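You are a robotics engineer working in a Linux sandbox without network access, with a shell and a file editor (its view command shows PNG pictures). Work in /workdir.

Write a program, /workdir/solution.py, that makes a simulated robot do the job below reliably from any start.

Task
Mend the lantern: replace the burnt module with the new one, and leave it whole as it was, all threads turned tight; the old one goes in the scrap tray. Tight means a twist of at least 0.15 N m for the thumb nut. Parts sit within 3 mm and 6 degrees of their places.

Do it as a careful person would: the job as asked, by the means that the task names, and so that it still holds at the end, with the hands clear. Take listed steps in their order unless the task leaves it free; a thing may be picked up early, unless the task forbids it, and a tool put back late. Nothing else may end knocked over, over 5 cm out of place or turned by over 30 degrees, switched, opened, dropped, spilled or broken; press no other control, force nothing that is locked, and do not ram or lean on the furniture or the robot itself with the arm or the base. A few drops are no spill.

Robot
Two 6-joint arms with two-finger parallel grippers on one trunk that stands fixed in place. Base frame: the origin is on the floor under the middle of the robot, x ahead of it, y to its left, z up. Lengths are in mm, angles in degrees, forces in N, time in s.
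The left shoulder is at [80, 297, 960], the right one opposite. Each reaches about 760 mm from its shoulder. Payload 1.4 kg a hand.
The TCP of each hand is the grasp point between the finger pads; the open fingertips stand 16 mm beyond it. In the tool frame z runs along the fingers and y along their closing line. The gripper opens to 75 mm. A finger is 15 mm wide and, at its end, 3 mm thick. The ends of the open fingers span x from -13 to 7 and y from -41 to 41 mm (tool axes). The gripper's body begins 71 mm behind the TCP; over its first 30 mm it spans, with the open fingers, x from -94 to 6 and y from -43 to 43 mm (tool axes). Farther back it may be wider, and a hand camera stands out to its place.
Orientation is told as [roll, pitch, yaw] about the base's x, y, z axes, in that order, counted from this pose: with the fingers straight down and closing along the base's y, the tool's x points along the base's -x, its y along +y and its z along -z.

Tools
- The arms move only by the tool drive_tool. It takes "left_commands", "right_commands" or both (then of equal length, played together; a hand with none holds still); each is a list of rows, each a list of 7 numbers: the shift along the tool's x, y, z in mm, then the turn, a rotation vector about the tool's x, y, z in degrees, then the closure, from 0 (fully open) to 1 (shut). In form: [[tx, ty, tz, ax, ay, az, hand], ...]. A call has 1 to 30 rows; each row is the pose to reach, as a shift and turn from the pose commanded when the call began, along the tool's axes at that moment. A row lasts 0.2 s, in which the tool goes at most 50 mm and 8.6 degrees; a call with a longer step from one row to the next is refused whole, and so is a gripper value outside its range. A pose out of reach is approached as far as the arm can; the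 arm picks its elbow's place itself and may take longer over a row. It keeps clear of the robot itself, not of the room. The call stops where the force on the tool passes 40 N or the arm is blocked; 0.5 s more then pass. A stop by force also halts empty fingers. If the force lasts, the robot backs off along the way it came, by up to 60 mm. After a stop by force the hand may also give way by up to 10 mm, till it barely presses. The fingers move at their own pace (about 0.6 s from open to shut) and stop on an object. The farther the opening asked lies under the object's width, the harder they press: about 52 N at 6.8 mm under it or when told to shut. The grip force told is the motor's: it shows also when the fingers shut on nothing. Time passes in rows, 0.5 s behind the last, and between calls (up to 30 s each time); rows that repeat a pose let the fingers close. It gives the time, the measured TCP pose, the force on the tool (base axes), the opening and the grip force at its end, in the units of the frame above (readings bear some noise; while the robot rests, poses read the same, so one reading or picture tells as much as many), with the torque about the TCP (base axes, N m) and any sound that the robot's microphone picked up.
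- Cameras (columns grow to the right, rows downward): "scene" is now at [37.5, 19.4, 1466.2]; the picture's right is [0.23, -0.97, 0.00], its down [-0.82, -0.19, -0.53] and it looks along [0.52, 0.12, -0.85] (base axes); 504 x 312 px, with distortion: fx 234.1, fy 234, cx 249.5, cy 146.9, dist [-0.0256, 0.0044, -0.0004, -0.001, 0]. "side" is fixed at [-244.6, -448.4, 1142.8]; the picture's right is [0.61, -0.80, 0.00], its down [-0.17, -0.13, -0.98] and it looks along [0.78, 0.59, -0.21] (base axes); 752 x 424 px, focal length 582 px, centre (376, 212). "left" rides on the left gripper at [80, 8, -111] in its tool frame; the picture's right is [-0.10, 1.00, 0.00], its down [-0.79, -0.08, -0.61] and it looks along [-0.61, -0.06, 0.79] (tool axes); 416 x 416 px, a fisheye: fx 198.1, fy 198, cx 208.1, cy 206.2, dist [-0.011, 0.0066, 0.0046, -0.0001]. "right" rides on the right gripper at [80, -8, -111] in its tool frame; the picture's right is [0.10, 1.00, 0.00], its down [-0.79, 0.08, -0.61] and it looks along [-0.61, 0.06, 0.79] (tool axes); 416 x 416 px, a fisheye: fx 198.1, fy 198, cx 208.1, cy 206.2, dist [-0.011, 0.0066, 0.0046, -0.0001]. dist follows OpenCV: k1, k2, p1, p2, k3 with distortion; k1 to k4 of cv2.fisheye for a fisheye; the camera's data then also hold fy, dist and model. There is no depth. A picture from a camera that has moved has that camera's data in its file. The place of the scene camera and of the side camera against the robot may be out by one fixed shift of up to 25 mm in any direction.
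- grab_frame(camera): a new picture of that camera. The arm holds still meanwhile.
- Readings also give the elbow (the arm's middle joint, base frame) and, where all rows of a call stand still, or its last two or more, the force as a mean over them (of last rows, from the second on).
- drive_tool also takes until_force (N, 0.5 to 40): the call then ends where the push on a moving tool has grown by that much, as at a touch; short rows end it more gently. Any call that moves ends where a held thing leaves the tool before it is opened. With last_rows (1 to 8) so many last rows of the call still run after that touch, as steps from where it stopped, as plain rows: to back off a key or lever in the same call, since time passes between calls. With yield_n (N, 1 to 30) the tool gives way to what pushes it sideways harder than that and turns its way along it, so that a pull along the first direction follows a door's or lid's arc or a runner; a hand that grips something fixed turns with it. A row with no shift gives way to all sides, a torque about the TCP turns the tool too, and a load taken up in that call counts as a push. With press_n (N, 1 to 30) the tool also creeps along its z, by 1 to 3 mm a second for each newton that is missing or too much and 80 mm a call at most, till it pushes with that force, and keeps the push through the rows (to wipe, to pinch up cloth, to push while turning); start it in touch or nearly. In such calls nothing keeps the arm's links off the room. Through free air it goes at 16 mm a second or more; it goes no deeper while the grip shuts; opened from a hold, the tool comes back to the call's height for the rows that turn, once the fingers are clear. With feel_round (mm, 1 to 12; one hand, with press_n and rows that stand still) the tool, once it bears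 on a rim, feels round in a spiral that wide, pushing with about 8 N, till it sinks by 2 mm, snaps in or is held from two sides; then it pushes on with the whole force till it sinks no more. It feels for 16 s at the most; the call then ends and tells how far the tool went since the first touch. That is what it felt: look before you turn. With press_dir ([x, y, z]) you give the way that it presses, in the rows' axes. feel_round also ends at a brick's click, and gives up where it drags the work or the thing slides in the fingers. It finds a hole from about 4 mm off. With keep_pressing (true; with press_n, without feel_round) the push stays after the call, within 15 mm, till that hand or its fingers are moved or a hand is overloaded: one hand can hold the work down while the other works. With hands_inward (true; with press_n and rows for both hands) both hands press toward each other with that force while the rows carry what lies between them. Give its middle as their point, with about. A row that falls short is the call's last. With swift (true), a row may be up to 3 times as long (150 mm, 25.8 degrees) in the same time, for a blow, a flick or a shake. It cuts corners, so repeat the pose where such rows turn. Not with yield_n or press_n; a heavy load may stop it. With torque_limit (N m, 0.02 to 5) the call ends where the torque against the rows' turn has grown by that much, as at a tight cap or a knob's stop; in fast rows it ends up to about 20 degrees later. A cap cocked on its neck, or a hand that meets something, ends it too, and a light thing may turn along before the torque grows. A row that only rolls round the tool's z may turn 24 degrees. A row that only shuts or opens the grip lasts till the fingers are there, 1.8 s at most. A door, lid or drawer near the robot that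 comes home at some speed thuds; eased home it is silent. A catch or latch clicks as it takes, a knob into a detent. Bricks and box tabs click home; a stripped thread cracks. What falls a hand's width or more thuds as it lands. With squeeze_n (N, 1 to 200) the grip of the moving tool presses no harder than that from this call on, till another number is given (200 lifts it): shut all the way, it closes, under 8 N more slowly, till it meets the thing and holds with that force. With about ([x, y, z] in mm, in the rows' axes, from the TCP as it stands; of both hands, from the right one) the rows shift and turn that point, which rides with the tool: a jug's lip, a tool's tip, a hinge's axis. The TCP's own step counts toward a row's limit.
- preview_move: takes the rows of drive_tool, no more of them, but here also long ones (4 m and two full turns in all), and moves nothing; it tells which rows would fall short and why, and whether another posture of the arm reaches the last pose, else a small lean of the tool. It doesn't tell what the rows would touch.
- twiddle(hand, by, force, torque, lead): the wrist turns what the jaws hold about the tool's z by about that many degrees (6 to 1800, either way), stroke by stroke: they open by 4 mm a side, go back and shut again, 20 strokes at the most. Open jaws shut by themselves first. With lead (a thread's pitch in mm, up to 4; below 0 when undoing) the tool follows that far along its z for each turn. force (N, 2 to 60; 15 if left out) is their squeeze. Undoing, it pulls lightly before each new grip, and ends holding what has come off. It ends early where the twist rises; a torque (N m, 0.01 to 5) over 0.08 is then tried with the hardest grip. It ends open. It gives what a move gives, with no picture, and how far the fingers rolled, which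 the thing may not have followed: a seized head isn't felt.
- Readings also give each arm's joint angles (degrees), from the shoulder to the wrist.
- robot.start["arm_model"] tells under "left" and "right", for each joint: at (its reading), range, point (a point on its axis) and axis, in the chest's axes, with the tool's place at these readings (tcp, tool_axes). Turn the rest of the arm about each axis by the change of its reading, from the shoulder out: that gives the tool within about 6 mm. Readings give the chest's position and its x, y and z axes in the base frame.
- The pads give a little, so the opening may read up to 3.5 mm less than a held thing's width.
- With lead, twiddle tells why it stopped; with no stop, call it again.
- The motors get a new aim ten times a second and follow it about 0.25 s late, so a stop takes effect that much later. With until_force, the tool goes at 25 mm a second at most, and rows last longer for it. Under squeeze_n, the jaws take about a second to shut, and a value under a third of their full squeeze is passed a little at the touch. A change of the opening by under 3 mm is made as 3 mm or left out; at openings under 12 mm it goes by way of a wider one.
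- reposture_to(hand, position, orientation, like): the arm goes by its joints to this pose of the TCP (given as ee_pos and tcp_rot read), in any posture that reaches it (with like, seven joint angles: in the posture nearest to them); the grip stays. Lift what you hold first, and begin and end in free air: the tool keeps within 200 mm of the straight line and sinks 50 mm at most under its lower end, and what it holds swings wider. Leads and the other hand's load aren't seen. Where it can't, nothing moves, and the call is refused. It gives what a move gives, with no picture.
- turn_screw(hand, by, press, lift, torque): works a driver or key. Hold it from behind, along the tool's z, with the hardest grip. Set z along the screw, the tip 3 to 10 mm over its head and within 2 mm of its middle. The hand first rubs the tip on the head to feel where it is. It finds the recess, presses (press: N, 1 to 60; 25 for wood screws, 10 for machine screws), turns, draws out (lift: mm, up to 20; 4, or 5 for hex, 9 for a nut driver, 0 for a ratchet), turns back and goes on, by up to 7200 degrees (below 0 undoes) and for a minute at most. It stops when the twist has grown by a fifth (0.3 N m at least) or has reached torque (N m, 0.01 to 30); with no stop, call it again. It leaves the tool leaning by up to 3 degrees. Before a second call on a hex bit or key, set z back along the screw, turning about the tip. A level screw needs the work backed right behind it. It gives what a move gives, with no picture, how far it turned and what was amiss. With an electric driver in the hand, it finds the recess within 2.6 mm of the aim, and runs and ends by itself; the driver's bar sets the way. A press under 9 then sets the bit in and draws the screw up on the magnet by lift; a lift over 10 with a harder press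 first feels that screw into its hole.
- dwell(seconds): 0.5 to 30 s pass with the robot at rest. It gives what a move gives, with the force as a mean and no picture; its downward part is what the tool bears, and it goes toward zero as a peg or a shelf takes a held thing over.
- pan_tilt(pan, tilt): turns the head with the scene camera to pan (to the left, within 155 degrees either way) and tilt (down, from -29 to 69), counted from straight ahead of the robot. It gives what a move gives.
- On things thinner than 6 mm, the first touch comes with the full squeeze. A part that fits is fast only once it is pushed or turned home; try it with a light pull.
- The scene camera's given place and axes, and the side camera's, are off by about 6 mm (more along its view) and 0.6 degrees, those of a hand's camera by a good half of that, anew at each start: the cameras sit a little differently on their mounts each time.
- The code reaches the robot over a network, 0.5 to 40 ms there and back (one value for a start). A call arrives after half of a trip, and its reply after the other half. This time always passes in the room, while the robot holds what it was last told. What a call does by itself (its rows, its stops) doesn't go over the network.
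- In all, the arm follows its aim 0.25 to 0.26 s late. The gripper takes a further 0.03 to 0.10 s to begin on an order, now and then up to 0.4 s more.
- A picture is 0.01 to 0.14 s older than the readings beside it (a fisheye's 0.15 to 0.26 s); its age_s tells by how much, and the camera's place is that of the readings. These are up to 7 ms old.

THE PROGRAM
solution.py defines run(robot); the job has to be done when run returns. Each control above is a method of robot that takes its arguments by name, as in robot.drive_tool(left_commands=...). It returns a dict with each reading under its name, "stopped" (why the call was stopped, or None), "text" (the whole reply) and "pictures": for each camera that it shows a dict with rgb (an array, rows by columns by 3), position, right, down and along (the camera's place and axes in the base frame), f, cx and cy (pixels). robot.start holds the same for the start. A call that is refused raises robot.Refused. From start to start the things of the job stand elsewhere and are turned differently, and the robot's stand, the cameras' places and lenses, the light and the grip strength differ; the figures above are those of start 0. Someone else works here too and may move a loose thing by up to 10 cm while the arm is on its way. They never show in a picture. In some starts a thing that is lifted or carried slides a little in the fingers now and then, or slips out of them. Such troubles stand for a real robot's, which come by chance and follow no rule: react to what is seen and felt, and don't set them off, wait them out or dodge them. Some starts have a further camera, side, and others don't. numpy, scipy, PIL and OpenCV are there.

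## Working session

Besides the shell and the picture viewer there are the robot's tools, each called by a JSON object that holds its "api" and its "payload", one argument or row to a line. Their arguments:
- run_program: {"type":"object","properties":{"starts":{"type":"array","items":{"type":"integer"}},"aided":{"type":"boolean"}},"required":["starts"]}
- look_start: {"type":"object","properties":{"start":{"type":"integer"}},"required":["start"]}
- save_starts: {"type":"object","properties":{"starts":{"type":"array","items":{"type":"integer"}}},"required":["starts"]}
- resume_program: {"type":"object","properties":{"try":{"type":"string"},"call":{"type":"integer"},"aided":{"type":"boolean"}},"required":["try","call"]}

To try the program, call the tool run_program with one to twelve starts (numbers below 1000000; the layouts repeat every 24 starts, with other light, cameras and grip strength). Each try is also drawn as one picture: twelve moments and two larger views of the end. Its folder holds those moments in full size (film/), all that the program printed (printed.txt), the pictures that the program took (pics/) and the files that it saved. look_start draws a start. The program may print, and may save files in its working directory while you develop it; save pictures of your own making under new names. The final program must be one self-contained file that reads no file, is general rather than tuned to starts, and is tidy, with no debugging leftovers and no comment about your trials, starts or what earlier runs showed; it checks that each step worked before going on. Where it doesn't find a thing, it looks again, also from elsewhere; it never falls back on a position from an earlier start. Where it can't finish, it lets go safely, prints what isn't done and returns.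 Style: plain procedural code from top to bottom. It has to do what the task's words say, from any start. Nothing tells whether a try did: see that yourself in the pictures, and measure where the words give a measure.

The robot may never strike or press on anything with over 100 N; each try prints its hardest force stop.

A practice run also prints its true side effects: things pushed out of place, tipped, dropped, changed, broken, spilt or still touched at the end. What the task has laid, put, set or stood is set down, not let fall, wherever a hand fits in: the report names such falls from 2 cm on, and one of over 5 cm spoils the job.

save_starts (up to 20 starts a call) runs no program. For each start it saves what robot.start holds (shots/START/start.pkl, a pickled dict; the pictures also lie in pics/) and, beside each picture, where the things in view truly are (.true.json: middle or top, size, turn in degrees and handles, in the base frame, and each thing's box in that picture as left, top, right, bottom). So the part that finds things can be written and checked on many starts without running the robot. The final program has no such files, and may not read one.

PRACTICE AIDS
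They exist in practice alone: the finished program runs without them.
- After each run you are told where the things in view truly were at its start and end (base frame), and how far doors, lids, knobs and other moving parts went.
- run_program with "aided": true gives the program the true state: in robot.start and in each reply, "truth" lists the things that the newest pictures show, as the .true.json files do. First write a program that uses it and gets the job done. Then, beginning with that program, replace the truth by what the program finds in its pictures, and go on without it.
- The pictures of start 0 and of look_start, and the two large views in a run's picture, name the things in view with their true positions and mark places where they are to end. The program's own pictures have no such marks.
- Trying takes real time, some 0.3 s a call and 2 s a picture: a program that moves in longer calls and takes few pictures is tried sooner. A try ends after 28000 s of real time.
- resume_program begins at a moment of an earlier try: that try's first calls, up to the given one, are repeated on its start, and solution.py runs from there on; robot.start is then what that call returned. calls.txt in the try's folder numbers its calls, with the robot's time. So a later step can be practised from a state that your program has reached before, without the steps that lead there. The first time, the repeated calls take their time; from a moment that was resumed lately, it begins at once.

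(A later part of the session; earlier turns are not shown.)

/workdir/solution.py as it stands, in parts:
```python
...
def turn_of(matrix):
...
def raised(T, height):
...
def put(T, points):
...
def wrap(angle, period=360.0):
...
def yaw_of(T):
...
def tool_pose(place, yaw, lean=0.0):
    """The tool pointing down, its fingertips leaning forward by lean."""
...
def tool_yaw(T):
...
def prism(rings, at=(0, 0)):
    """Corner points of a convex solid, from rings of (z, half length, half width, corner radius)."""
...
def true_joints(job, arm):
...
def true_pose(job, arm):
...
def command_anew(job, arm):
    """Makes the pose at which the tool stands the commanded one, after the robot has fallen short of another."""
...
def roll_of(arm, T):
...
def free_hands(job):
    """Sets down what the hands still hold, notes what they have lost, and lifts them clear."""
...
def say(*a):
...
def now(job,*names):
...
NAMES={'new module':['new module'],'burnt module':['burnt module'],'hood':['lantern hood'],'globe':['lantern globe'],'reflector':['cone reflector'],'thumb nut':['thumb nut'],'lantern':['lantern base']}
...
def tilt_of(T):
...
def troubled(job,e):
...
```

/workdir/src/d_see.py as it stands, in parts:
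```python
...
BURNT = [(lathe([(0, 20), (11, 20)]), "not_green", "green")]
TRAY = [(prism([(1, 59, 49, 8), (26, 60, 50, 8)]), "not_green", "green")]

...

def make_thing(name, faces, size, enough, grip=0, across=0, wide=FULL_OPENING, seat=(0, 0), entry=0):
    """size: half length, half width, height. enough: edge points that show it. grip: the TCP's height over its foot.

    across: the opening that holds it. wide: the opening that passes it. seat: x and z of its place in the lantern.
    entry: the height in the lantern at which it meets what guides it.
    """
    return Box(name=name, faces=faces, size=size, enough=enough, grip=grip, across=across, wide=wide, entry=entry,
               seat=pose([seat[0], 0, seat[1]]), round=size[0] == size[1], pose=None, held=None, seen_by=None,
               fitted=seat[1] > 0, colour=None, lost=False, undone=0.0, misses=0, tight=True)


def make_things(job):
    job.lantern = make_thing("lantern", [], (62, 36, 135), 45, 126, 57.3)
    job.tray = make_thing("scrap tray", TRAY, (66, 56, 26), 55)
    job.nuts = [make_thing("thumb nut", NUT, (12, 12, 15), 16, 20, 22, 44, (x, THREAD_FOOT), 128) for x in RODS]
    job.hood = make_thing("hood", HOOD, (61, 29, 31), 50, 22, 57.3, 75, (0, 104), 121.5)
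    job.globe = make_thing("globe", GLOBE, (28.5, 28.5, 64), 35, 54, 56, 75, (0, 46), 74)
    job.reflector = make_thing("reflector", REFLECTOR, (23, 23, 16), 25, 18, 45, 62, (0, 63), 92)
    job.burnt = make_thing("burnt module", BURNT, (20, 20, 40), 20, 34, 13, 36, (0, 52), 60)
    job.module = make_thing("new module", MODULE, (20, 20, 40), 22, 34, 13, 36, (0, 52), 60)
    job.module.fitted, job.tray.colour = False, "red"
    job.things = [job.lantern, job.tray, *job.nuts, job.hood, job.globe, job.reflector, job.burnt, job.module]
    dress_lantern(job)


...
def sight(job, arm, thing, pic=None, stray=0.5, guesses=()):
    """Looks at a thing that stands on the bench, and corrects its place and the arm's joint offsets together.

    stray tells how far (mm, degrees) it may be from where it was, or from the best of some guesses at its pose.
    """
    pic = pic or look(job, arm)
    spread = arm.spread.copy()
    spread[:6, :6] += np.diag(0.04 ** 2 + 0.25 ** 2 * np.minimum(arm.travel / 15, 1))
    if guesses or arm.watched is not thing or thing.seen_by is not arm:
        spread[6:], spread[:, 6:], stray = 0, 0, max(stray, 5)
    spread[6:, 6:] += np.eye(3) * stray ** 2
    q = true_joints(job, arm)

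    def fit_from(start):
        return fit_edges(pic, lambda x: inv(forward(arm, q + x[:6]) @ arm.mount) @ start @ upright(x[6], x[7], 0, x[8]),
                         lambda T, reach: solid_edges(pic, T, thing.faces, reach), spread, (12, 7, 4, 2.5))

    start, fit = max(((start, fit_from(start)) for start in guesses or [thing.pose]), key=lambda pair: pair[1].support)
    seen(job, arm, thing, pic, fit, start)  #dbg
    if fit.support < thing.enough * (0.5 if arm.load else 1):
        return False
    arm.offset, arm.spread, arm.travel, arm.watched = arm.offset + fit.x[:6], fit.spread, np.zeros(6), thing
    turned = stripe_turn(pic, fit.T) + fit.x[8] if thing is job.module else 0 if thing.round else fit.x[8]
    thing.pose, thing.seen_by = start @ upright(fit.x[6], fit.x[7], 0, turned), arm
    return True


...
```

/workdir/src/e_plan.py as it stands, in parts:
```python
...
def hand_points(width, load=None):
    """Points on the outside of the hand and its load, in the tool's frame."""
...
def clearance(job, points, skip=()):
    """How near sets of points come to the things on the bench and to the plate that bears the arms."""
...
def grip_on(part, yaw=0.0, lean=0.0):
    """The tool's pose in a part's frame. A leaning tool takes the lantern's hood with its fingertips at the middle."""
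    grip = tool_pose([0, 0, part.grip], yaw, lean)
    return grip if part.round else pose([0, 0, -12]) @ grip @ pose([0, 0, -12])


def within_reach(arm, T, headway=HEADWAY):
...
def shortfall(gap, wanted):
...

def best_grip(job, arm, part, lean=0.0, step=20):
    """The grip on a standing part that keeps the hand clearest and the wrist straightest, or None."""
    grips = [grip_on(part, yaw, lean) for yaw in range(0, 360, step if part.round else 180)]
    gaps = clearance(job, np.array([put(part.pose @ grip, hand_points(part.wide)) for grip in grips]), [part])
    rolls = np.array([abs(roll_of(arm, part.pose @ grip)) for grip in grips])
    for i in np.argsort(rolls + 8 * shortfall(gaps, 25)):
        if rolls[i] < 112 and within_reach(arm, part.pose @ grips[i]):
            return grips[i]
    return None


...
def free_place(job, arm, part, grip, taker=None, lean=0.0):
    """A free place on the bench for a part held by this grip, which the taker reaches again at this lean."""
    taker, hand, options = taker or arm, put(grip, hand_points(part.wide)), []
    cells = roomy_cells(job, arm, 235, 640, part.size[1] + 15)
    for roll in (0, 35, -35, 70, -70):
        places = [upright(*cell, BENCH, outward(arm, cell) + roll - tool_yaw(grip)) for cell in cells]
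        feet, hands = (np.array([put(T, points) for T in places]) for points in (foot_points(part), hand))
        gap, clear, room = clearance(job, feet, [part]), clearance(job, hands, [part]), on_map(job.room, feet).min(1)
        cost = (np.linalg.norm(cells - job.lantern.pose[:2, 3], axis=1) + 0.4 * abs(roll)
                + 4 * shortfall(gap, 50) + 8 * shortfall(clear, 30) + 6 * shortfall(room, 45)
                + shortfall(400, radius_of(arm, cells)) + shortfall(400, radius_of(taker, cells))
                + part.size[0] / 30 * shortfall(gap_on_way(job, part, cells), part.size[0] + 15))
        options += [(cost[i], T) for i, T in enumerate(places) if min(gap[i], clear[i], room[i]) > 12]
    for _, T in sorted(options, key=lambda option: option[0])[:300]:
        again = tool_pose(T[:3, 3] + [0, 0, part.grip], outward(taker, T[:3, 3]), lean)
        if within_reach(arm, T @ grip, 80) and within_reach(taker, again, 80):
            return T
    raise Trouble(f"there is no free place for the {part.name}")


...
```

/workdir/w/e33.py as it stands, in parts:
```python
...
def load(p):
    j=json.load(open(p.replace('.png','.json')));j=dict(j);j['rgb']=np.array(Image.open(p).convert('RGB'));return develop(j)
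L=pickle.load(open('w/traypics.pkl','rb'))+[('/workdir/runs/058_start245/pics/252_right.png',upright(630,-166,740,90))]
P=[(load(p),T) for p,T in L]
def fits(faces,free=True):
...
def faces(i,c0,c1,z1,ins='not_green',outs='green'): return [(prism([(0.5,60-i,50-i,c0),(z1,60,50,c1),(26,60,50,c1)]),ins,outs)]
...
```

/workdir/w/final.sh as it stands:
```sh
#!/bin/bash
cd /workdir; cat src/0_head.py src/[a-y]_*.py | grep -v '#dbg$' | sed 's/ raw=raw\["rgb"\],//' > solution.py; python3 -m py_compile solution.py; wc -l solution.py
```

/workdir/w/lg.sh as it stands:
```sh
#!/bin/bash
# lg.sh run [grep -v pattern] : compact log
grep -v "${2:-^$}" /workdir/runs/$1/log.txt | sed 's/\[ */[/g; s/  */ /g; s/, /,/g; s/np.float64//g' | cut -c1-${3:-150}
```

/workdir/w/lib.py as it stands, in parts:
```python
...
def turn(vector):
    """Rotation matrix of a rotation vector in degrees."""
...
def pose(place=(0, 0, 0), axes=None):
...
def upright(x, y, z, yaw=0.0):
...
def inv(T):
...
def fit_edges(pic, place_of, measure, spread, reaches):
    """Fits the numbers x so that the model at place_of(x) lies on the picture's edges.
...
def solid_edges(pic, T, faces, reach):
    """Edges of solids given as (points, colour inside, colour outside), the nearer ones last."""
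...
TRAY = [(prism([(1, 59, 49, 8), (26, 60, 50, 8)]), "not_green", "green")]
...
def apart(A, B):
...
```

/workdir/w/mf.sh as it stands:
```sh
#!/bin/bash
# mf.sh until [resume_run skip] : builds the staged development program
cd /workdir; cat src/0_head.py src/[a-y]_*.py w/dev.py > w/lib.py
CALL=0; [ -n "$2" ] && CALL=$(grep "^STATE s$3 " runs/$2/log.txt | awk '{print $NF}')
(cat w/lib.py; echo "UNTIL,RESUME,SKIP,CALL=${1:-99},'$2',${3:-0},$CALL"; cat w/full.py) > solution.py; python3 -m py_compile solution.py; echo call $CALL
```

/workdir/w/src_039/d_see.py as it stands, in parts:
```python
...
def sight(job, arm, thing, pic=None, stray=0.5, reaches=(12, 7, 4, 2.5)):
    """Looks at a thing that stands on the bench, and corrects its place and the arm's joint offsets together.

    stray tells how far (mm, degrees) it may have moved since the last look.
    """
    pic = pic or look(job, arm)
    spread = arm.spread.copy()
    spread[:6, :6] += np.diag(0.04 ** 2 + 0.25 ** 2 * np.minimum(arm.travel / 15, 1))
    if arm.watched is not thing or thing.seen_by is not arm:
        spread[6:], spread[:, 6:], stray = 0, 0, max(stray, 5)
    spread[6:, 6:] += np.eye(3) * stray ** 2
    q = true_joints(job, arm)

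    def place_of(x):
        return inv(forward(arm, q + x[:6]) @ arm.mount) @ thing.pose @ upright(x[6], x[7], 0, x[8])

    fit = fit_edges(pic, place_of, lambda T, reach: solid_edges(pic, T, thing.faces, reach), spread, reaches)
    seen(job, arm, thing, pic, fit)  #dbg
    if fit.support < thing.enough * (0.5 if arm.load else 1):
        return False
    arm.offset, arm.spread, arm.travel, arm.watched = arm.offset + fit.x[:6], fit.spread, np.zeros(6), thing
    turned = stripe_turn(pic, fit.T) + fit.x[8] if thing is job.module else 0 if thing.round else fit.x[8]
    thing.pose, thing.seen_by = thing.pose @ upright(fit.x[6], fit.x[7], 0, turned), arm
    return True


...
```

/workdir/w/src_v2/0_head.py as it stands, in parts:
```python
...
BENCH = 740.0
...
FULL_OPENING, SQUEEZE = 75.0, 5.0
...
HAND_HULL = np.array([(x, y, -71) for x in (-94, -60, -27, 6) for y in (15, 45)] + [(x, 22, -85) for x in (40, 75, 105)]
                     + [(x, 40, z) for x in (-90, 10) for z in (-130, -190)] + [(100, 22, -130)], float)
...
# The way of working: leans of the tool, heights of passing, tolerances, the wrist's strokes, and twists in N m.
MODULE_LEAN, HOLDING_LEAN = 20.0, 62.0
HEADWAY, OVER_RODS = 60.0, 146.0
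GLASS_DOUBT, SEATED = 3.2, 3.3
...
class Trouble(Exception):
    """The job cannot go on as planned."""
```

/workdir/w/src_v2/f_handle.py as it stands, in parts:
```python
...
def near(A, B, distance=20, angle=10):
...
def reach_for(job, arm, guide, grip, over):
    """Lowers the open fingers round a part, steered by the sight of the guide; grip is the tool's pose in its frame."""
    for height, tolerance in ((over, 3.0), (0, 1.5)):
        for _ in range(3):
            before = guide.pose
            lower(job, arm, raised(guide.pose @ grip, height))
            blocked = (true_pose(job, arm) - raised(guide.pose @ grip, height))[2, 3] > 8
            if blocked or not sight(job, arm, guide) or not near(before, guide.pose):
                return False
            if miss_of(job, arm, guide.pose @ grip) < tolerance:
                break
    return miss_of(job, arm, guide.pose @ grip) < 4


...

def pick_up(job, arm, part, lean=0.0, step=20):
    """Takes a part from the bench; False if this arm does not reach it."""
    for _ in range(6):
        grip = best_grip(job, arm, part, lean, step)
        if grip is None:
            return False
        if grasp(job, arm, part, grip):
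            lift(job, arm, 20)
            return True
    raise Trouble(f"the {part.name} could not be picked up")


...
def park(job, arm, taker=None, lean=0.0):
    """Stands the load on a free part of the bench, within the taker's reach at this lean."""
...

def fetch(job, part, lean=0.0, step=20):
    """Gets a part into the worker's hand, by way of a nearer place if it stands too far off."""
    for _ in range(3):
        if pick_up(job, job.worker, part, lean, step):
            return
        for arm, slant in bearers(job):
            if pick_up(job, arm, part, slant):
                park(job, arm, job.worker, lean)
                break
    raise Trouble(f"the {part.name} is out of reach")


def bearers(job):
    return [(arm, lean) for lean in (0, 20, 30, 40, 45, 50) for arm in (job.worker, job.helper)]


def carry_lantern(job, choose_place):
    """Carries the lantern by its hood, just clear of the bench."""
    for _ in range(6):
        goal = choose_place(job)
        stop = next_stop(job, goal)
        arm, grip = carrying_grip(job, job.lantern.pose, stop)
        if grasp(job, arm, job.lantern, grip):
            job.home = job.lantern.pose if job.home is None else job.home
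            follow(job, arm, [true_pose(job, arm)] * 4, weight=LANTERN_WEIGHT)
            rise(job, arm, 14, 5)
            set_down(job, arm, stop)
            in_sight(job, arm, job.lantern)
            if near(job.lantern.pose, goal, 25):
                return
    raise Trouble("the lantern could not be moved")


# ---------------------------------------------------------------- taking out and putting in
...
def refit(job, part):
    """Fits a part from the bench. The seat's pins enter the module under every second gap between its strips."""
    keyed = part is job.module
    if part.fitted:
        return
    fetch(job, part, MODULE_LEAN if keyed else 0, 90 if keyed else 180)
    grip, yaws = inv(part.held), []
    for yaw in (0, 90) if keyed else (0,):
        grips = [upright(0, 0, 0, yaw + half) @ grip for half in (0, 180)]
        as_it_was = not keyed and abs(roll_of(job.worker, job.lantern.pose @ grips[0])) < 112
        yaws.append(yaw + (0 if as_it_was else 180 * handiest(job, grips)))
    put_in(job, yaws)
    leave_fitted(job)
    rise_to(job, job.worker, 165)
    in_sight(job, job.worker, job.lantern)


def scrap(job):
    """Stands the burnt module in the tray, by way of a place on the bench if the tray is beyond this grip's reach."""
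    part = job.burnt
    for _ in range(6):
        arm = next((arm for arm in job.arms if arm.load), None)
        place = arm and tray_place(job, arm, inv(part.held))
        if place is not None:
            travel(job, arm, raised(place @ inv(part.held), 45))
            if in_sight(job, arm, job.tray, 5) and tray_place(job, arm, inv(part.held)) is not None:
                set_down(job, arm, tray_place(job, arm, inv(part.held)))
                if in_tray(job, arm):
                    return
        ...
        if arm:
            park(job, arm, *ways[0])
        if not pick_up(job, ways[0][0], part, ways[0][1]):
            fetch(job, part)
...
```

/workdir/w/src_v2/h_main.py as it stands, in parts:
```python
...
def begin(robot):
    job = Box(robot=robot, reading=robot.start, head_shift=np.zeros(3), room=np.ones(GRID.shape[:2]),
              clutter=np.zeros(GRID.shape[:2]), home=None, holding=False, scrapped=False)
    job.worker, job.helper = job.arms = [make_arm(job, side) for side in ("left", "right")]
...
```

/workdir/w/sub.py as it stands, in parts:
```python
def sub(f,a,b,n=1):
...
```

```bash
cd /workdir; grep -n "scrap tray\|CROSS\|MOUNT\|INTRAY" runs/059_start245/log.txt | cut -c1-260; sed -n '/^STEP 8/,$p' runs/059_start245/log.txt | grep -v DROOP | tail -22 | cut -c1-200
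```

```text
8:  MOUNT left [ 0.37  1.24 -0.2  -0.02  0.01  0.01] 47.2 0.15
11:  SEARCH scrap tray [(0.4, array([ 641., -170.]), 0.0)]
14:  MOUNT right [ 1.82  0.3  -2.76 -0.05  0.06 -0.05] 64.61 0.16
15:  SEARCH scrap tray [(0.61, array([ 641., -166.]), -0.01)]
16:  SEE 11 scrap tray rms 0.34 sup 132 / 163 dq [-0.27  0.29  0.52  1.11 -1.36  0.86] dW [ -1.51 -23.41   2.65] -> [ 617.2 -164. ] -87.4
20:  MOUNT left [ 0.37  1.18 -0.34  0.04  0.03 -0.08] 74.69 0.13
25:  SEARCH scrap tray [(0.33, array([ 630., -174.]), -0.0)]
27:  CROSS [('lantern', array([ 6., -0.]), array([497.,  47.])), ('scrap tray', array([-13.,  10.]), array([ 617., -164.])), ('new module', array([9., 9.]), array([596., 238.]))]
28:  CROSSED [('lantern', array([497.,  47.])), ('scrap tray', array([ 617., -164.])), ('new module', array([596., 238.]))]
33:  MOUNT left [ 0.5   1.17 -0.32  0.   -0.05 -0.03] 58.62 0.18
36:  MOUNT left [ 0.27  1.13 -0.12  0.03  0.01 -0.05] 60.31 0.15
39:  MOUNT left [ 0.25  1.16 -0.06  0.04  0.02 -0.03] 82.92 0.12
53:  MOUNT left [ 0.41  1.12 -0.38 -0.   -0.01 -0.01] 44.71 0.11
57:  MOUNT right [ 1.87  0.15 -3.15 -0.04  0.01 -0.03] 75.09 0.11
204:  MOUNT left [ 0.43  1.14 -0.46 -0.03 -0.05  0.01] 106.14 0.09
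294:  SEE 223 scrap tray rms 0.42 sup 128 / 186 dq [ 0.1   0.28 -0.97 -0.73  0.01 -0.29] dW [ 1.1  -4.51 -0.22] -> [ 612.8 -165.3] -87.6
299:  INTRAY -20.0 0.0
  SEARCH burnt module [(0.88, array([450.,  66.]), 0.04), (0.53, array([462., 208.]), 0.01)]
  SEE 211 burnt module rms 0.25 sup 43 / 54 dq [-0.   -0.28 -0.06 -0.07  0.01  0.02] dW [-3.38 -0.59 -1.63] -> [452.2  68.5] -141.5
  . 212 t 396.4 7 r [452.9  71.1 835.5] 40.3 F [1.1, 0.7, 1.7] [-0.04, 0.03, 0.03] o 36.0 0.0 
  SEE 213 burnt module rms 0.24 sup 42 / 52 dq [0.   0.01 0.04 0.   0.01 0.02] dW [-0.54 -0.   -1.49] -> [452.6  68.9] -141.3
  . 214 t 398.6 8 r [451.7  69.6 805.5] 40.1 F [0.1, 0.2, 1.9] [-0.02, 0.03, -0.03] o 36.0 0.0 
  SEE 215 burnt module rms 0.21 sup 49 / 56 dq [-0.19  0.02 -0.03 -0.05  0.21  0.18] dW [-0.44 -0.41 -0.08] -> [452.7  69.5] -139.9
  . 216 t 400.8 8 r [452.6  69.5 774.9] 40.3 F [-1.1, -0.7, 0.9] [-0.02, 0.0, -0.05] o 36.0 0.1 
  SEE 217 burnt module rms 0.2 sup 51 / 60 dq [-0.06  0.08 -0.06  0.01  0.02  0.06] dW [-0.02 -0.25 -1.17] -> [452.6  69.7] -141.0
  . 218 t 402.1 3 r [452.7  69.4 774.4] 40.2 F [-1.4, -0.5, 1.6] [-0.05, 0.05, -0.02] o 12.9 40.1 
  . 219 t 403.7 5 r [449.2  66.7 777.9] 40.3 F [0.5, -0.7, -2.9] [-0.01, -0.04, 0.06] o 12.9 39.5 
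  . 220 t 404.8 3 r [446.   63.7 787. ] 40.4 F [1.6, 2.6, -3.2] [0.0, -0.04, -0.02] o 12.9 39.2 
  HELD 221 burnt module rms 0.17 sup 47 / 60 dx [-0.12 -0.05 -0.08  0.01  0.66 -0.03] at [17.3 -0.1 29.6] tilt 30.6
  . 222 t 407.8 12 r [ 615.3 -164.   821.1] 13.9 F [-6.7, -2.6, -0.2] [-0.02, -0.04, -0.06] o 12.9 39.7 
  SEE 223 scrap tray rms 0.42 sup 128 / 186 dq [ 0.1   0.28 -0.97 -0.73  0.01 -0.29] dW [ 1.1  -4.51 -0.22] -> [ 612.8 -165.3] -87.6
  . 224 t 409.4 5 r [ 610.1 -164.5  790.6] 13.5 F [-3.3, -1.5, 0.2] [-0.03, -0.03, -0.01] o 12.9 39.5 
  . 225 t 410.9 5 r [ 613.4 -164.   779.1] 13.7 F [-2.1, -0.8, 0.9] [0.0, 0.03, -0.11] o 12.9 39.7 
  . 226 t 412.2 3 r [ 613.2 -164.   779. ] 13.9 F [-5.1, -0.9, 1.3] [-0.01, 0.0, -0.08] o 36.0 0.1 
  . 227 t 413.6 4 r [ 610.9 -163.5  814.5] 14.0 F [0.1, -0.5, -1.3] [0.03, -0.02, -0.01] o 36.0 0.0 
  INTRAY -20.0 0.0
      NOW n base 374,162,804 -47 t0 f740; module 582,242,760 156 t0 f740; lector 486,204,748 -45 t0 f740;  globe 426,363,772 12 t0 f740; n hood 389,7,756 -38 t0 f740; mb nut 345,299,747 52 t0 f740; mb
STATE s8 after call 228
UNTIL
```

```bash
cd /workdir; cat > w/e35.py <<'EOF'
exec(open('w/e33.py').read().split("for name,f in")[0])
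F=faces(4.5,10,12,23)
ref=[p.place@r.T for (p,_),r in zip(P,fits(F))]
rng=np.random.default_rng(0)
for name,f in (('old',TRAY),('new',F)):
  for reaches in ((12,7,4,2.5),(24,12,7,4,2.5),(36,24,12,7,4,2.5)):
    errs=[];rng=np.random.default_rng(0)
    for (pic,_),W in zip(P,ref):
        for k in range(8):
            a=k*np.pi/4;T=pose([25*np.cos(a),25*np.sin(a),0])@W@upright(0,0,0,rng.uniform(-6,6))
            r=fit_edges(pic,lambda x: inv(pic.place)@pose(x[:3])@T@pose(axes=turn(x[3:])),lambda T,r: solid_edges(pic,T,f,r),np.diag([8,8,6.,1.5,1.5,5])**2,reaches)
            errs.append(apart(pic.place@r.T,W))
    errs=np.array(errs);print(name,reaches,'median',np.median(errs).round(1),'>8:',(errs>8).sum(),'of',len(errs),'max',errs.max().round(1))
EOF
python3 w/e35.py
```

```text
old (12, 7, 4, 2.5) median 3.5 >8: 11 of 80 max 21.1
old (24, 12, 7, 4, 2.5) median 2.6 >8: 0 of 80 max 6.9
old (36, 24, 12, 7, 4, 2.5) median 2.6 >8: 0 of 80 max 6.9
new (12, 7, 4, 2.5) median 0.2 >8: 6 of 80 max 20.3
new (24, 12, 7, 4, 2.5) median 0.0 >8: 0 of 80 max 0.3
new (36, 24, 12, 7, 4, 2.5) median 0.0 >8: 0 of 80 max 0.2
```

```bash
cd /workdir; rm -rf w/src_v3; cp -r src w/src_v3; cat w/sub.py; cd w; cat > ed.py <<'EOF'
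from sub import sub
sub('d_see.py','TRAY = [(prism([(1, 59, 49, 8), (26, 60, 50, 8)]), "not_green", "green")]',
 'TRAY = [(prism([(0.5, 55.5, 45.5, 10), (23, 60, 50, 12), (26, 60, 50, 12)]), "not_green", "green")]')
sub('d_see.py','''    q = true_joints(job, arm)

    def fit_from''','''    q, reaches = true_joints(job, arm), (24, 12, 7, 4, 2.5) if thing is job.tray else (12, 7, 4, 2.5)

    def fit_from''')
sub('d_see.py','thing.faces, reach), spread, (12, 7, 4, 2.5))','thing.faces, reach), spread, reaches)')
sub('d_see.py','''wide=FULL_OPENING, seat=(0, 0), entry=0):''','''wide=FULL_OPENING, seat=(0, 0), entry=0, step=ANY_TURN):''')
sub('d_see.py','''    entry: the height in the lantern at which it meets what guides it.
''','''    entry: the height in the lantern at which it meets what guides it. step: the turn between the grips that fit it.
''')
sub('d_see.py','''fitted=seat[1] > 0, colour=None,''','''step=step, fitted=seat[1] > 0, colour=None,''')
sub('d_see.py','75, (0, 104), 121.5)','75, (0, 104), 121.5, 180)')
sub('d_see.py','75, (0, 46), 74)','75, (0, 46), 74, 180)')
sub('d_see.py','62, (0, 63), 92)','62, (0, 63), 92, 180)')
sub('d_see.py','22, 34, 13, 36, (0, 52), 60)','22, 34, 13, 36, (0, 52), 60, 90)')
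sub('0_head.py','MODULE_LEAN, HOLDING_LEAN = 20.0, 62.0\n','MODULE_LEAN, HOLDING_LEAN, ANY_TURN = 20.0, 62.0, 20\n')
sub('e_plan.py','''    """The tool's pose in a part's frame. A leaning tool takes the lantern's hood with its fingertips at the middle."""
    grip = tool_pose([0, 0, part.grip], yaw, lean)
    return grip if part.round else pose([0, 0, -12]) @ grip @ pose([0, 0, -12])
''','''    """The tool's pose in a part's frame. A flat part is taken with the fingertips, so the tool leans about these."""
    to_tips = pose([0, 0, 0 if part.round and part.size[2] > part.grip else -12])
    return to_tips @ tool_pose([0, 0, part.grip], yaw, lean) @ to_tips
''')
sub('e_plan.py','''def best_grip(job, arm, part, lean=0.0, step=20):
    """The grip on a standing part that keeps the hand clearest and the wrist straightest, or None."""
    grips = [grip_on(part, yaw, lean) for yaw in range(0, 360, step if part.round else 180)]
    gaps = clearance(job, np.array([put(part.pose @ grip, hand_points(part.wide)) for grip in grips]), [part])
    rolls = np.array([abs(roll_of(arm, part.pose @ grip)) for grip in grips])
    for i in np.argsort(rolls + 8 * shortfall(gaps, 25)):
        if rolls[i] < 112 and within_reach(arm, part.pose @ grips[i]):
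            return grips[i]
    return None
''','''def fitting_grips(part, lean):
    """The grips with which a part can go into the lantern."""
    return [grip_on(part, yaw, lean) for yaw in range(0, 360, part.step)]


def all_grips(part, lean):
    if part.round:
        return [grip_on(part, yaw, lean) for yaw in range(0, 360, ANY_TURN)]
    return [pose([shift, 0, 0]) @ grip for shift in (0, 25, -25) for grip in fitting_grips(part, lean)]


def barred(job, T):
    """Whether the hand has met something on its way down to this pose."""
    return any(apart(T, other) < 10 and np.linalg.norm(turn_of((inv(T) @ other)[:3, :3])) < 8 for other in job.barred)


def best_grip(job, arm, part, T, grips, room):
    """Of the grips on a part at T that leave the hand this much room, the clearest and straightest; or None."""
    tools = [T @ grip for grip in grips]
    gaps = np.minimum(clearance(job, np.array([put(tool, hand_points(part.wide)) for tool in tools]), [part]),
                      put(tools[0], HAND_HULL)[:, 2].min() - BENCH)
    rolls = np.array([abs(roll_of(arm, tool)) for tool in tools])
    for i in np.argsort(rolls + 8 * shortfall(gaps, 25) + [apart(T, tool) for tool in tools]):
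        if gaps[i] > room and rolls[i] < 112 and not barred(job, tools[i]) and within_reach(arm, tools[i]):
            return grips[i]
    return None
''')
sub('e_plan.py','''"""A free place on the bench for a part held by this grip, which the taker reaches again at this lean."""''','''"""A free place on the bench for a part held by this grip, where the taker gets hold of it again at this lean."""''')
sub('e_plan.py','''        if within_reach(arm, T @ grip, 80) and within_reach(taker, again, 80):
''','''        if (within_reach(arm, T @ grip, 80) and within_reach(taker, again, 80)
                and best_grip(job, taker, part, T, fitting_grips(part, lean), 4) is not None):
''')
sub('f_handle.py','''            blocked = (true_pose(job, arm) - raised(guide.pose @ grip, height))[2, 3] > 8
            if blocked or not sight(job, arm, guide) or not near(before, guide.pose):
                return False
''','''            if (true_pose(job, arm) - raised(guide.pose @ grip, height))[2, 3] > 8:
                job.barred.append(guide.pose @ grip)
                return False
            if not sight(job, arm, guide) or not near(before, guide.pose):
                return False
''')
sub('f_handle.py','''def pick_up(job, arm, part, lean=0.0, step=20):
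    """Takes a part from the bench; False if this arm does not reach it."""
    for _ in range(6):
        grip = best_grip(job, arm, part, lean, step)
''','''def pick_up(job, arm, part, grips, room=0.0):
    """Takes a part from the bench; False if this arm reaches none of these grips with this much room for the hand."""
    for _ in range(6):
        grip = best_grip(job, arm, part, part.pose, grips, room)
        say('  GRIP', part.name, arm.side, room, None if grip is None else (grip[:3, 3].round(), round(tool_yaw(grip)), round(180 - tilt_of(grip))))  #dbg
''')
sub('f_handle.py','''def fetch(job, part, lean=0.0, step=20):
    """Gets a part into the worker's hand, by way of a nearer place if it stands too far off."""
    for _ in range(3):
        if pick_up(job, job.worker, part, lean, step):
            return
        for arm, slant in bearers(job):
            if pick_up(job, arm, part, slant):
                park(job, arm, job.worker, lean)
                break
    raise Trouble(f"the {part.name} is out of reach")


def bearers(job):
    return [(arm, lean) for lean in (0, 20, 30, 40, 45, 50) for arm in (job.worker, job.helper)]
''','''def bearers(job):
    return [(arm, lean) for lean in (0, 20, 30, -20, -30, 40, 45, 50) for arm in (job.worker, job.helper)]


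def take_anyhow(job, part):
    """Takes a part with whichever arm, lean and grip leave the hand room, or come nearest to it; returns the arm."""
    for room in (4, -4, -12, -30, -np.inf):
        for arm, lean in bearers(job):
            if pick_up(job, arm, part, all_grips(part, lean), room):
                return arm
    raise Trouble(f"the {part.name} is out of reach")


def fetch(job, part, lean=0.0):
    """Gets a part into the worker's hand, by way of a better place if it stands too far off or is hemmed in."""
    for _ in range(4):
        if pick_up(job, job.worker, part, fitting_grips(part, lean)):
            return
        park(job, take_anyhow(job, part), job.worker, lean)
    raise Trouble(f"the {part.name} could not be fetched")
''')
sub('f_handle.py','fetch(job, part, MODULE_LEAN if keyed else 0, 90 if keyed else 180)','fetch(job, part, MODULE_LEAN if keyed else 0)')
sub('f_handle.py','if not pick_up(job, ways[0][0], part, ways[0][1]):','if not pick_up(job, ways[0][0], part, all_grips(part, ways[0][1])):')
sub('h_main.py','home=None, holding=False','barred=[], home=None, holding=False')
EOF
python3 ed.py; cd ..; w/final.sh; python3 w/lint.py; grep -n "pick_up(\|best_grip(\|fetch(" src/*.py; cp w/final_v2.py solution.py
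```

```text
def sub(f,a,b,n=1):
    f='/workdir/src/'+f+'.py';s=open(f).read(); assert s.count(a)>=1,(f,a); assert n==0 or s.count(a)==n,(f,a,s.count(a)); open(f,'w').write(s.replace(a,b))
1713 solution.py
unused ['run'] dups []
undefined ['np', 'Rotation', 'cv2', 'chain', 'misses', 'fit_from', 'trouble']
attrs []
long []
dbg []
src/e_plan.py:107:def best_grip(job, arm, part, lean=0.0, step=20):
src/f_handle.py:83:def pick_up(job, arm, part, lean=0.0, step=20):
src/f_handle.py:86:        grip = best_grip(job, arm, part, lean, step)
src/f_handle.py:116:def fetch(job, part, lean=0.0, step=20):
src/f_handle.py:119:        if pick_up(job, job.worker, part, lean, step):
src/f_handle.py:122:            if pick_up(job, arm, part, slant):
src/f_handle.py:251:    fetch(job, part, MODULE_LEAN if keyed else 0, 90 if keyed else 180)
src/f_handle.py:283:        if not pick_up(job, ways[0][0], part, ways[0][1]):
src/f_handle.py:284:            fetch(job, part)
src/g_nuts.py:200:        fetch(job, nut)Traceback (most recent call last):
  File "/workdir/w/ed.py", line 2, in <module>
    sub('d_see.py','TRAY = [(prism([(1, 59, 49, 8), (26, 60, 50, 8)]), "not_green", "green")]',
    ~~~^^^^^^^^^^^^^^^^^^^^^^^^^^^^^^^^^^^^^^^^^^^^^^^^^^^^^^^^^^^^^^^^^^^^^^^^^^^^^^^^^^^^^^^^
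     'TRAY = [(prism([(0.5, 55.5, 45.5, 10), (23, 60, 50, 12), (26, 60, 50, 12)]), "not_green", "green")]')
     ^^^^^^^^^^^^^^^^^^^^^^^^^^^^^^^^^^^^^^^^^^^^^^^^^^^^^^^^^^^^^^^^^^^^^^^^^^^^^^^^^^^^^^^^^^^^^^^^^^^^^^
  File "/workdir/w/sub.py", line 2, in sub
    f='/workdir/src/'+f+'.py';s=open(f).read(); assert s.count(a)>=1,(f,a); assert n==0 or s.count(a)==n,(f,a,s.count(a)); open(f,'w').write(s.replace(a,b))
                                ~~~~^^^
FileNotFoundError: [Errno 2] No such file or directory: '/workdir/src/d_see.py.py'
```

```bash
cd /workdir/w; sed -i "s/^sub('\([a-z0-9_]*\)\.py'/sub('\1'/" ed.py; python3 ed.py; cd ..; w/final.sh; python3 w/lint.py; grep -n "pick_up(\|best_grip(\|fetch(" src/*.py | cut -c1-150; cp w/final_v2.py solution.py
```

```text
1739 solution.py
unused ['run'] dups []
undefined ['np', 'Rotation', 'cv2', 'chain', 'misses', 'fit_from', 'trouble']
attrs []
long []
dbg []
src/e_plan.py:123:def best_grip(job, arm, part, T, grips, room):
src/e_plan.py:165:                and best_grip(job, taker, part, T, fitting_grips(part, lean), 4) is not None):
src/f_handle.py:85:def pick_up(job, arm, part, grips, room=0.0):
src/f_handle.py:88:        grip = best_grip(job, arm, part, part.pose, grips, room)
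src/f_handle.py:127:            if pick_up(job, arm, part, all_grips(part, lean), room):
src/f_handle.py:132:def fetch(job, part, lean=0.0):
src/f_handle.py:135:        if pick_up(job, job.worker, part, fitting_grips(part, lean)):
src/f_handle.py:260:    fetch(job, part, MODULE_LEAN if keyed else 0)
src/f_handle.py:292:        if not pick_up(job, ways[0][0], part, all_grips(part, ways[0][1])):
src/f_handle.py:293:            fetch(job, part)
src/g_nuts.py:200:        fetch(job, nut)
```

```bash
cd /workdir; w/mf.sh 12; cat w/st.sh
```

```text
call 0
#!/bin/bash
# st.sh run : one line per start
cd /workdir; for d in $(ls -d runs/$1_start* | sort -t t -k3 -n); do r=${d#runs/}; echo "== $r: $(w/lg.sh $r '^$' 230 | grep "^STEP\|^FAIL\|^DONE\|^TROUBLE\|^CRASH\|^WIGGLE\|^DRAWN\|^SLID\|left the tool\|short by\|stopped in" | awk '{if($1=="STEP"){if(t!="")printf "%d ",$NF-t; t=$NF; printf "%s:",$2} else if($1=="WIGGLE") printf "w"; else if($1=="DRAWN") printf "d"; else if($1=="SLID") printf "[slid %s]",$2; else if($1=="."){n=$2;sub(/.*o [0-9.]* [0-9.]* /,"");printf "<%s %s> ",n,substr($0,1,70)} else printf "<%s> ",$0}')"; done
```

{"api": "run_program", "payload": {
  "starts": [263],
  "aided": true
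}}

```text
start 263: the program ran to its end; ended at 506 s after 301 calls; force stops 0; side effects: none; picture: runs/060_start263/film.png
truly, at the start (base frame, mm): lantern base middle [363.0, -35.0, 804.0], turned -84.0 degrees; new module middle [298.0, -318.0, 760.0], turned -138.0 degrees; cone reflector middle [363.0, -35.0, 811.0], turned -84.0 degrees; lantern globe middle [363.0, -35.0, 818.0], turned -84.0 degrees; lantern hood middle [363.0, -35.0, 860.0], turned -84.0 degrees; thumb nut middle [358.0, 12.0, 863.0], turned -84.0 degrees; thumb nut middle [368.0, -82.0, 863.0], turned -84.0 degrees; burnt module middle [363.0, -35.0, 812.0], turned -84.0 degrees; scrap tray top [404.0, -262.0, 744.0], turned 90.0 degrees; scrap tray middle [404.0, -262.0, 753.0], turned 90.0 degrees; leaflet middle [642.0, -392.0, 873.0], turned -135.0 degrees
truly, at the end (base frame, mm): lantern base middle [356.0, -71.0, 804.0], turned -51.0 degrees; new module middle [356.0, -72.0, 812.0], turned -52.0 degrees; cone reflector middle [356.0, -72.0, 811.0], turned -50.0 degrees; lantern globe middle [356.0, -72.0, 818.0], turned -49.0 degrees; lantern hood middle [356.0, -72.0, 860.0], turned -52.0 degrees; thumb nut middle [478.0, -146.0, 747.0], turned 12.0 degrees; thumb nut middle [259.0, -149.0, 747.0], turned 104.0 degrees; burnt module middle [403.0, -262.0, 764.0], turned 6.0 degrees; scrap tray top [404.0, -262.0, 744.0], turned 90.0 degrees; scrap tray middle [404.0, -262.0, 753.0], turned 90.0 degrees; leaflet middle [642.0, -392.0, 873.0], turned -135.0 degrees
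```

```bash
cd /workdir; grep "^STEP\|GRIP\|TROUBLE\|CRASH\|SEARCH refl\|scrap tray rms" runs/060_start263/log.txt | cut -c1-200
```

```text
STEP 1 survey [] t 0.0
  SEE 10 scrap tray rms 0.19 sup 140 / 156 dq [-0.04 -0.19 -0.27 -0.2  -0.11  0.14] dW [ 1.56 -2.89 -0.31] -> [ 404.  -260.6] 89.7
STEP 2 bring_near [] t 33.8
STEP 3 remove ['thumb nut'] t 70.6
STEP 4 remove ['thumb nut'] t 177.4
STEP 5 remove ['hood'] t 281.5
STEP 6 remove ['globe'] t 307.7
STEP 7 remove ['reflector'] t 335.4
STEP 8 discard [] t 358.8
  SEE 196 scrap tray rms 0.27 sup 144 / 170 dq [ 0.02 -0.35  0.02 -0.27 -0.03 -0.27] dW [ 0.21 -4.47  0.57] -> [ 408.4 -260.4] 90.3
STEP 9 refit ['new module'] t 381.7
  GRIP new module right 0.0 (array([ 0.,  0., 34.]), -90, 20)
STEP 10 refit ['reflector'] t 408.1
  GRIP reflector right 0.0 (array([ 0.,  0., 18.]), 0, 0)
STEP 11 refit ['globe'] t 439.0
  GRIP globe right 0.0 (array([ 0.,  0., 54.]), 0, 0)
STEP 12 refit ['hood'] t 469.6
  GRIP hood right 0.0 (array([ 0.,  0., 22.]), 0, 0)
```

```bash
cd /workdir; w/mf.sh 12 060_start263 9; cat >> solution.py <<'EOF'
_b2=begin
def begin(robot):
    job=_b2(robot)
    for arm in job.arms: command_anew(job,arm);arm.resting=True;arm.watched=None
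    for th,(x,y,yaw) in ((job.lantern,(358,-64,-54)),(job.reflector,(316,-139,-60)),(job.globe,(303,-231,164)),(job.hood,(300,-439,151)),(job.nuts[0],(479,-144,0)),(job.nuts[1],(261,-165,0))):
        yaw=yaw_of(th.pose)+wrap(yaw-yaw_of(th.pose),180)
        th.pose=upright(x+3,y,740,yaw);th.seen_by=None
    return job
EOF
```

```text
call 224
```

{"api": "resume_program", "payload": {
  "try": "058_start263",
  "call": 455,
  "aided": true
}}

```text
start 263: the program ran to its end; ended at 880 s after 107 calls; force stops 0; side effects: none; picture: runs/061_start263/film.png
truly, at the start (base frame, mm): lantern base middle [363.0, -35.0, 804.0], turned -84.0 degrees; new module middle [298.0, -318.0, 760.0], turned -138.0 degrees; cone reflector middle [363.0, -35.0, 811.0], turned -84.0 degrees; lantern globe middle [363.0, -35.0, 818.0], turned -84.0 degrees; lantern hood middle [363.0, -35.0, 860.0], turned -84.0 degrees; thumb nut middle [358.0, 12.0, 863.0], turned -84.0 degrees; thumb nut middle [368.0, -82.0, 863.0], turned -84.0 degrees; burnt module middle [363.0, -35.0, 812.0], turned -84.0 degrees; scrap tray top [404.0, -262.0, 744.0], turned 90.0 degrees; scrap tray middle [404.0, -262.0, 753.0], turned 90.0 degrees; leaflet middle [642.0, -392.0, 873.0], turned -135.0 degrees
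truly, at the end (base frame, mm): lantern base middle [358.0, -64.0, 804.0], turned -54.0 degrees; new module middle [358.0, -64.0, 812.0], turned -55.0 degrees; cone reflector middle [357.0, -64.0, 811.0], turned -54.0 degrees; lantern globe middle [359.0, -64.0, 818.0], turned -54.0 degrees; lantern hood middle [359.0, -64.0, 860.0], turned -54.0 degrees; thumb nut middle [479.0, -144.0, 747.0], turned 7.0 degrees; thumb nut middle [261.0, -165.0, 747.0], turned 100.0 degrees; burnt module middle [410.0, -263.0, 764.0], turned -173.0 degrees; scrap tray top [404.0, -262.0, 744.0], turned 90.0 degrees; scrap tray middle [404.0, -262.0, 753.0], turned 90.0 degrees; leaflet middle [642.0, -392.0, 873.0], turned -135.0 degrees
```

```bash
cd /workdir; cp w/final_v2.py solution.py; d=$(ls -d runs/061*); echo $d; grep "^STEP\|GRIP\|TROUBLE\|CRASH\|SEARCH refl\|HELD.*refl" $d/log.txt | cut -c1-200
```

```text
runs/061_start263
STEP 10 refit ['reflector'] t 730.0
  GRIP reflector right 0.0 None
  GRIP reflector right 4 None
  GRIP reflector left 4 None
  GRIP reflector right 4 None
  GRIP reflector left 4 None
  GRIP reflector right 4 None
  GRIP reflector left 4 None
  GRIP reflector right 4 None
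  GRIP reflector left 4 None
  GRIP reflector right 4 None
  GRIP reflector left 4 (array([ 1.,  6., 16.]), 80, 30)
  GRIP reflector left 4 None
  GRIP reflector right 4 None
  GRIP reflector left 4 None
  GRIP reflector right 4 None
  GRIP reflector left 4 None
  GRIP reflector right 4 None
  GRIP reflector left 4 None
  GRIP reflector right -4 None
  GRIP reflector left -4 None
  GRIP reflector right -4 (array([ 4.,  1., 17.]), -160, 20)
  HELD 249 reflector rms 0.3 sup 33 / 64 dx [ 0.06  0.07 -0.35  0.   -0.18 -0.01] at [ 1.7  0.1 18.2] tilt 19.6
  GRIP reflector right 0.0 (array([ 0.,  0., 18.]), -180, 0)
  HELD 268 reflector rms 0.18 sup 42 / 73 dx [ 0.7   0.08 -0.64  0.02  0.57 -0.  ] at [ 0.1  0.1 16.7] tilt 0.6
  HELD 270 reflector rms 0.2 sup 43 / 73 dx [-0.06 -0.13 -0.31 -0.03  0.24  0.  ] at [ 0.1 -0.1 16.4] tilt 0.9
  HELD 272 reflector rms 0.14 sup 44 / 73 dx [-0.01 -0.01 -0.04 -0.03  0.23  0.  ] at [ 0.2 -0.1 16.4] tilt 1.1
  HELD 274 reflector rms 0.15 sup 41 / 73 dx [ 0.    0.02 -0.   -0.03  0.01  0.  ] at [ 0.2 -0.  16.4] tilt 1.1
  HELD 276 reflector rms 0.17 sup 42 / 73 dx [ 0.   -0.07 -0.02 -0.03 -0.01  0.  ] at [ 0.2 -0.1 16.4] tilt 1.1
  HELD 278 reflector rms 0.37 sup 32 / 73 dx [ 0.08  0.02  0.   -0.02 -0.01  0.  ] at [ 0.3 -0.1 16.4] tilt 1.1
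STEP 11 refit ['globe'] t 814.0
  GRIP globe right 0.0 (array([ 0.,  0., 54.]), 0, 0)
STEP 12 refit ['hood'] t 844.3
  GRIP hood right 0.0 (array([ 0.,  0., 22.]), 0, 0)
```

```bash
cd /workdir; python3 - <<'EOF'
import json,glob
L=[(p,json.load(open(p))) for p in sorted(glob.glob('runs/058_start257/pics/*t.json'))]
print(' '.join('%s:%d,%d,%d'%(p.split('/')[-1][:5],*j['position']) for p,j in L if 165<int(p.split('/')[-1][:3])<215 or 345<int(p.split('/')[-1][:3])<420))
EOF
```

```text
170_l:387,416,902 172_l:357,178,1033 174_l:354,178,1009 176_l:357,177,974 180_l:356,178,1014 186_l:417,272,950 188_l:357,180,1010 190_l:356,180,984 192_l:357,181,950 195_l:355,179,949 199_l:354,180,1046 204_l:306,82,950 206_l:393,336,1012 209_l:399,336,953 211_l:398,336,929 348_l:451,190,888 350_l:286,191,1016 352_l:354,178,1016 354_l:355,180,995 356_l:356,179,986 358_l:356,179,979 360_l:356,179,974 363_l:356,179,1013 366_l:300,395,915 368_l:300,390,888 370_l:301,392,869 374_l:300,392,889 376_l:358,128,1019 378_l:360,128,1017 380_l:360,127,1004 382_l:362,127,999 384_l:361,128,997 386_l:362,127,999 388_l:361,129,994 390_l:360,127,992 394_l:362,128,992 397_l:361,128,993 400_l:358,129,992 403_l:358,129,992 406_l:357,130,991 410_l:357,131,991 413_l:358,131,989 416_l:357,130,991 419_l:353,129,989
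```

```bash
cd /workdir/runs/058_start257/pics; ls *t.png | awk -F_ '$1>140 && $1<350' | tr '\n' ' ' | sed 's/_left.png//g;s/_right.png/r/g'; python3 - <<'EOF'
import json,glob
L=[(p,json.load(open(p))) for p in sorted(glob.glob('*t.json'))]
print();print(' '.join('%s:%d,%d,%d'%(p[:5],*j['position']) for p,j in L if 148<int(p[:3])<172 or 312<int(p[:3])<350))
EOF
```

```text
144 147 151 154 158 164 170 172 174 176 180 186 188 190 192 195 199 204 206 209 211 215 220 223 225 227 231 236 240r 242r 244r 246r 250r 252r 258r 261 263 265 269 272 274 276 278 280 283 285 287 289 291 294 298 300 302 304 306 308 311 313 316 318 322 324 326 328 330 332 335 337 340 342 344 348 
151_l:412,378,992 154_l:413,378,993 158_l:411,379,994 164_l:397,225,1020 170_l:387,416,902 313_l:306,86,965 316_l:308,84,937 318_l:308,85,904 322_l:307,86,924 324_l:360,180,1050 326_l:356,179,1000 328_l:358,180,983 330_l:356,180,973 332_l:356,177,950 335_l:356,177,1015 337_l:454,191,931 340_l:452,192,906 342_l:453,186,872 344_l:453,191,869 348_l:451,190,888
```

```bash
cd /workdir/runs/058_start257/pics; python3 ../../../w/mont.py ../../../w/a.png 4 0.8 - 176_left.png 180_left.png 186_left.png 337_left.png; grep -n "" ../calls.txt | sed -n '152,172p' | cut -d: -f2 | tr '\n' ';'
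```

```text
152 326.3 s drive_tool;153 329.0 s drive_tool;154 329.0 s grab_frame;155 333.8 s drive_tool;156 333.8 s grab_frame;157 335.7 s drive_tool;158 335.7 s grab_frame;159 337.9 s drive_tool;160 337.9 s grab_frame;161 339.9 s drive_tool;162 339.9 s grab_frame;163 341.8 s drive_tool;164 343.3 s drive_tool;165 345.2 s drive_tool;166 345.2 s grab_frame;167 350.2 s drive_tool;168 351.6 s drive_tool;169 353.3 s drive_tool;170 354.6 s drive_tool;171 354.6 s grab_frame;172 357.2 s drive_tool;
```

View /workdir/w/a.png

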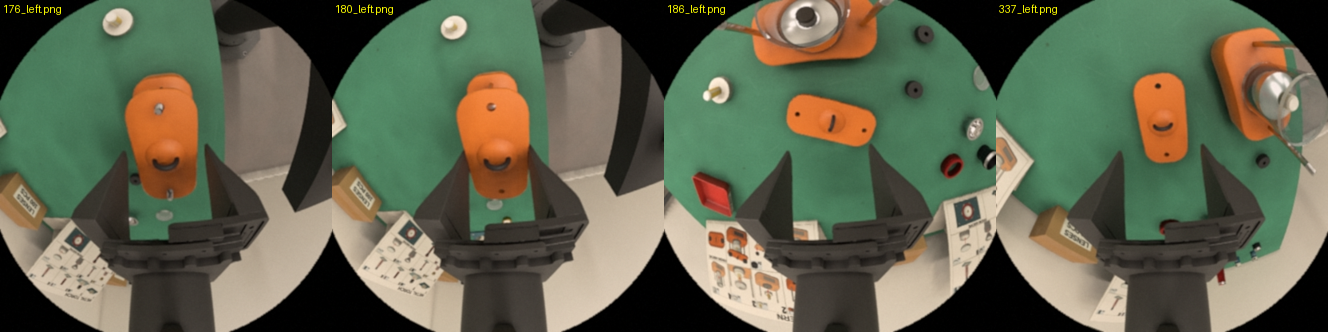

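```bash
cd /workdir; w/mf.sh 9 060_start263 8; cat >> solution.py <<'EOF'
def mend(job):
    arm=job.worker
    for part,lean,sel in ((job.module,-20,None),(job.module,-30,None),(job.reflector,-30,None),(job.reflector,40,None),(job.globe,30,None),(job.globe,-30,None),(job.nuts[0],30,None),(job.nuts[1],-30,None),(job.nuts[0],-20,None),(job.hood,0,slice(2,4)),(job.hood,-20,slice(4,6)),(job.hood,30,slice(2,4))):
        grips=all_grips(part,lean)[sel or slice(None)]
        say('TEST',part.name,lean,sel)
        try:
            if pick_up(job,arm,part,grips,-4):
                park(job,arm,arm,MODULE_LEAN if part is job.module else 0)
                say('   est',part.pose[:2,3],yaw_of(part.pose));now(job,*NAMES[part.name])
        except Trouble as e:
            troubled(job,e);free_hands(job)
EOF
```

```text
call 201
```

{"api": "resume_program", "payload": {
  "try": "060_start263",
  "call": 201,
  "aided": true
}}

```text
start 263: the program ran to its end; ended at 454 s after 53 calls; force stops 0; side effects: ln cone is still touched; picture: runs/062_start263/film.png
truly, at the start (base frame, mm): lantern base middle [363.0, -35.0, 804.0], turned -84.0 degrees; new module middle [298.0, -318.0, 760.0], turned -138.0 degrees; cone reflector middle [363.0, -35.0, 811.0], turned -84.0 degrees; lantern globe middle [363.0, -35.0, 818.0], turned -84.0 degrees; lantern hood middle [363.0, -35.0, 860.0], turned -84.0 degrees; thumb nut middle [358.0, 12.0, 863.0], turned -84.0 degrees; thumb nut middle [368.0, -82.0, 863.0], turned -84.0 degrees; burnt module middle [363.0, -35.0, 812.0], turned -84.0 degrees; scrap tray top [404.0, -262.0, 744.0], turned 90.0 degrees; scrap tray middle [404.0, -262.0, 753.0], turned 90.0 degrees; leaflet middle [642.0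, -392.0, 873.0], turned -135.0 degrees
truly, at the end (base frame, mm): lantern base middle [356.0, -71.0, 804.0], turned -52.0 degrees; new module middle [294.0, -299.0, 760.0], turned -142.0 degrees; cone reflector middle [212.0, -481.0, 1006.0], turned 67.0 degrees; lantern globe middle [298.0, -204.0, 772.0], turned 168.0 degrees; lantern hood middle [296.0, -439.0, 756.0], turned 150.0 degrees; thumb nut middle [478.0, -146.0, 747.0], turned 12.0 degrees; thumb nut middle [259.0, -149.0, 747.0], turned 104.0 degrees; burnt module middle [403.0, -262.0, 764.0], turned 6.0 degrees; scrap tray top [404.0, -262.0, 744.0], turned 90.0 degrees; scrap tray middle [404.0, -262.0, 753.0], turned 90.0 degrees
Given up: there is no free place for the reflector.
Given up: there is no free place for the reflector.
Not done: the new module is not in its place; the reflector is not in its place; the globe is not in its place; the hood is not in its place; the thumb nut is not in its place; the thumb nut is not in its place; the lantern is not back where it stood.
```

```bash
cd /workdir; cp w/final_v2.py solution.py; d=$(ls -d runs/062*); grep "^TEST\|GRIP\|TROUBLE\|CRASH\|HELD\|NOW\|   est" $d/log.txt | sed 's/rms.*sup/sup/; s/dx \[[^]]*\]//' | cut -c1-130
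```

```text
TEST new module -20 None
  GRIP new module right -4 (array([ 0.,  0., 34.]), -100, 20)
  HELD 211 new module sup 39 / 90  at [-11.7  -0.3  30.7] tilt 16.7
   est [ 299.34 -296.02] 32.11
      NOW module 294,-295,760 -150 t0 f740;
TEST new module -30 None
  GRIP new module right -4 (array([ 0.,  0., 34.]), -100, 30)
  GRIP new module right -4 (array([ 0.,  0., 34.]), -80, 30)
  GRIP new module right -4 (array([ 0.,  0., 34.]), -40, 30)
  GRIP new module right -4 (array([ 0.,  0., 34.]), -100, 30)
  HELD 232 new module sup 38 / 87  at [-17.5  -0.2  30.8] tilt 31.3
   est [ 298.75 -299.5 ] 42.92
      NOW module 294,-299,760 -142 t0 f740;
TEST reflector -30 None
  GRIP reflector right -4 (array([ 3.,  5., 16.]), 60, 30)
  HELD 251 reflector sup 30 / 77  at [-3.8  0.1 19.8] tilt 29.9
TROUBLE Trouble('there is no free place for the reflector') [('park', 1237), ('free_place', 952)]
      NOW n base 356,-71,804 -52 t0 f740; module 294,-299,760 -142 t0 f740; lector 515,-224,763 -135 t1 f754;  globe 298,-204,772 
```

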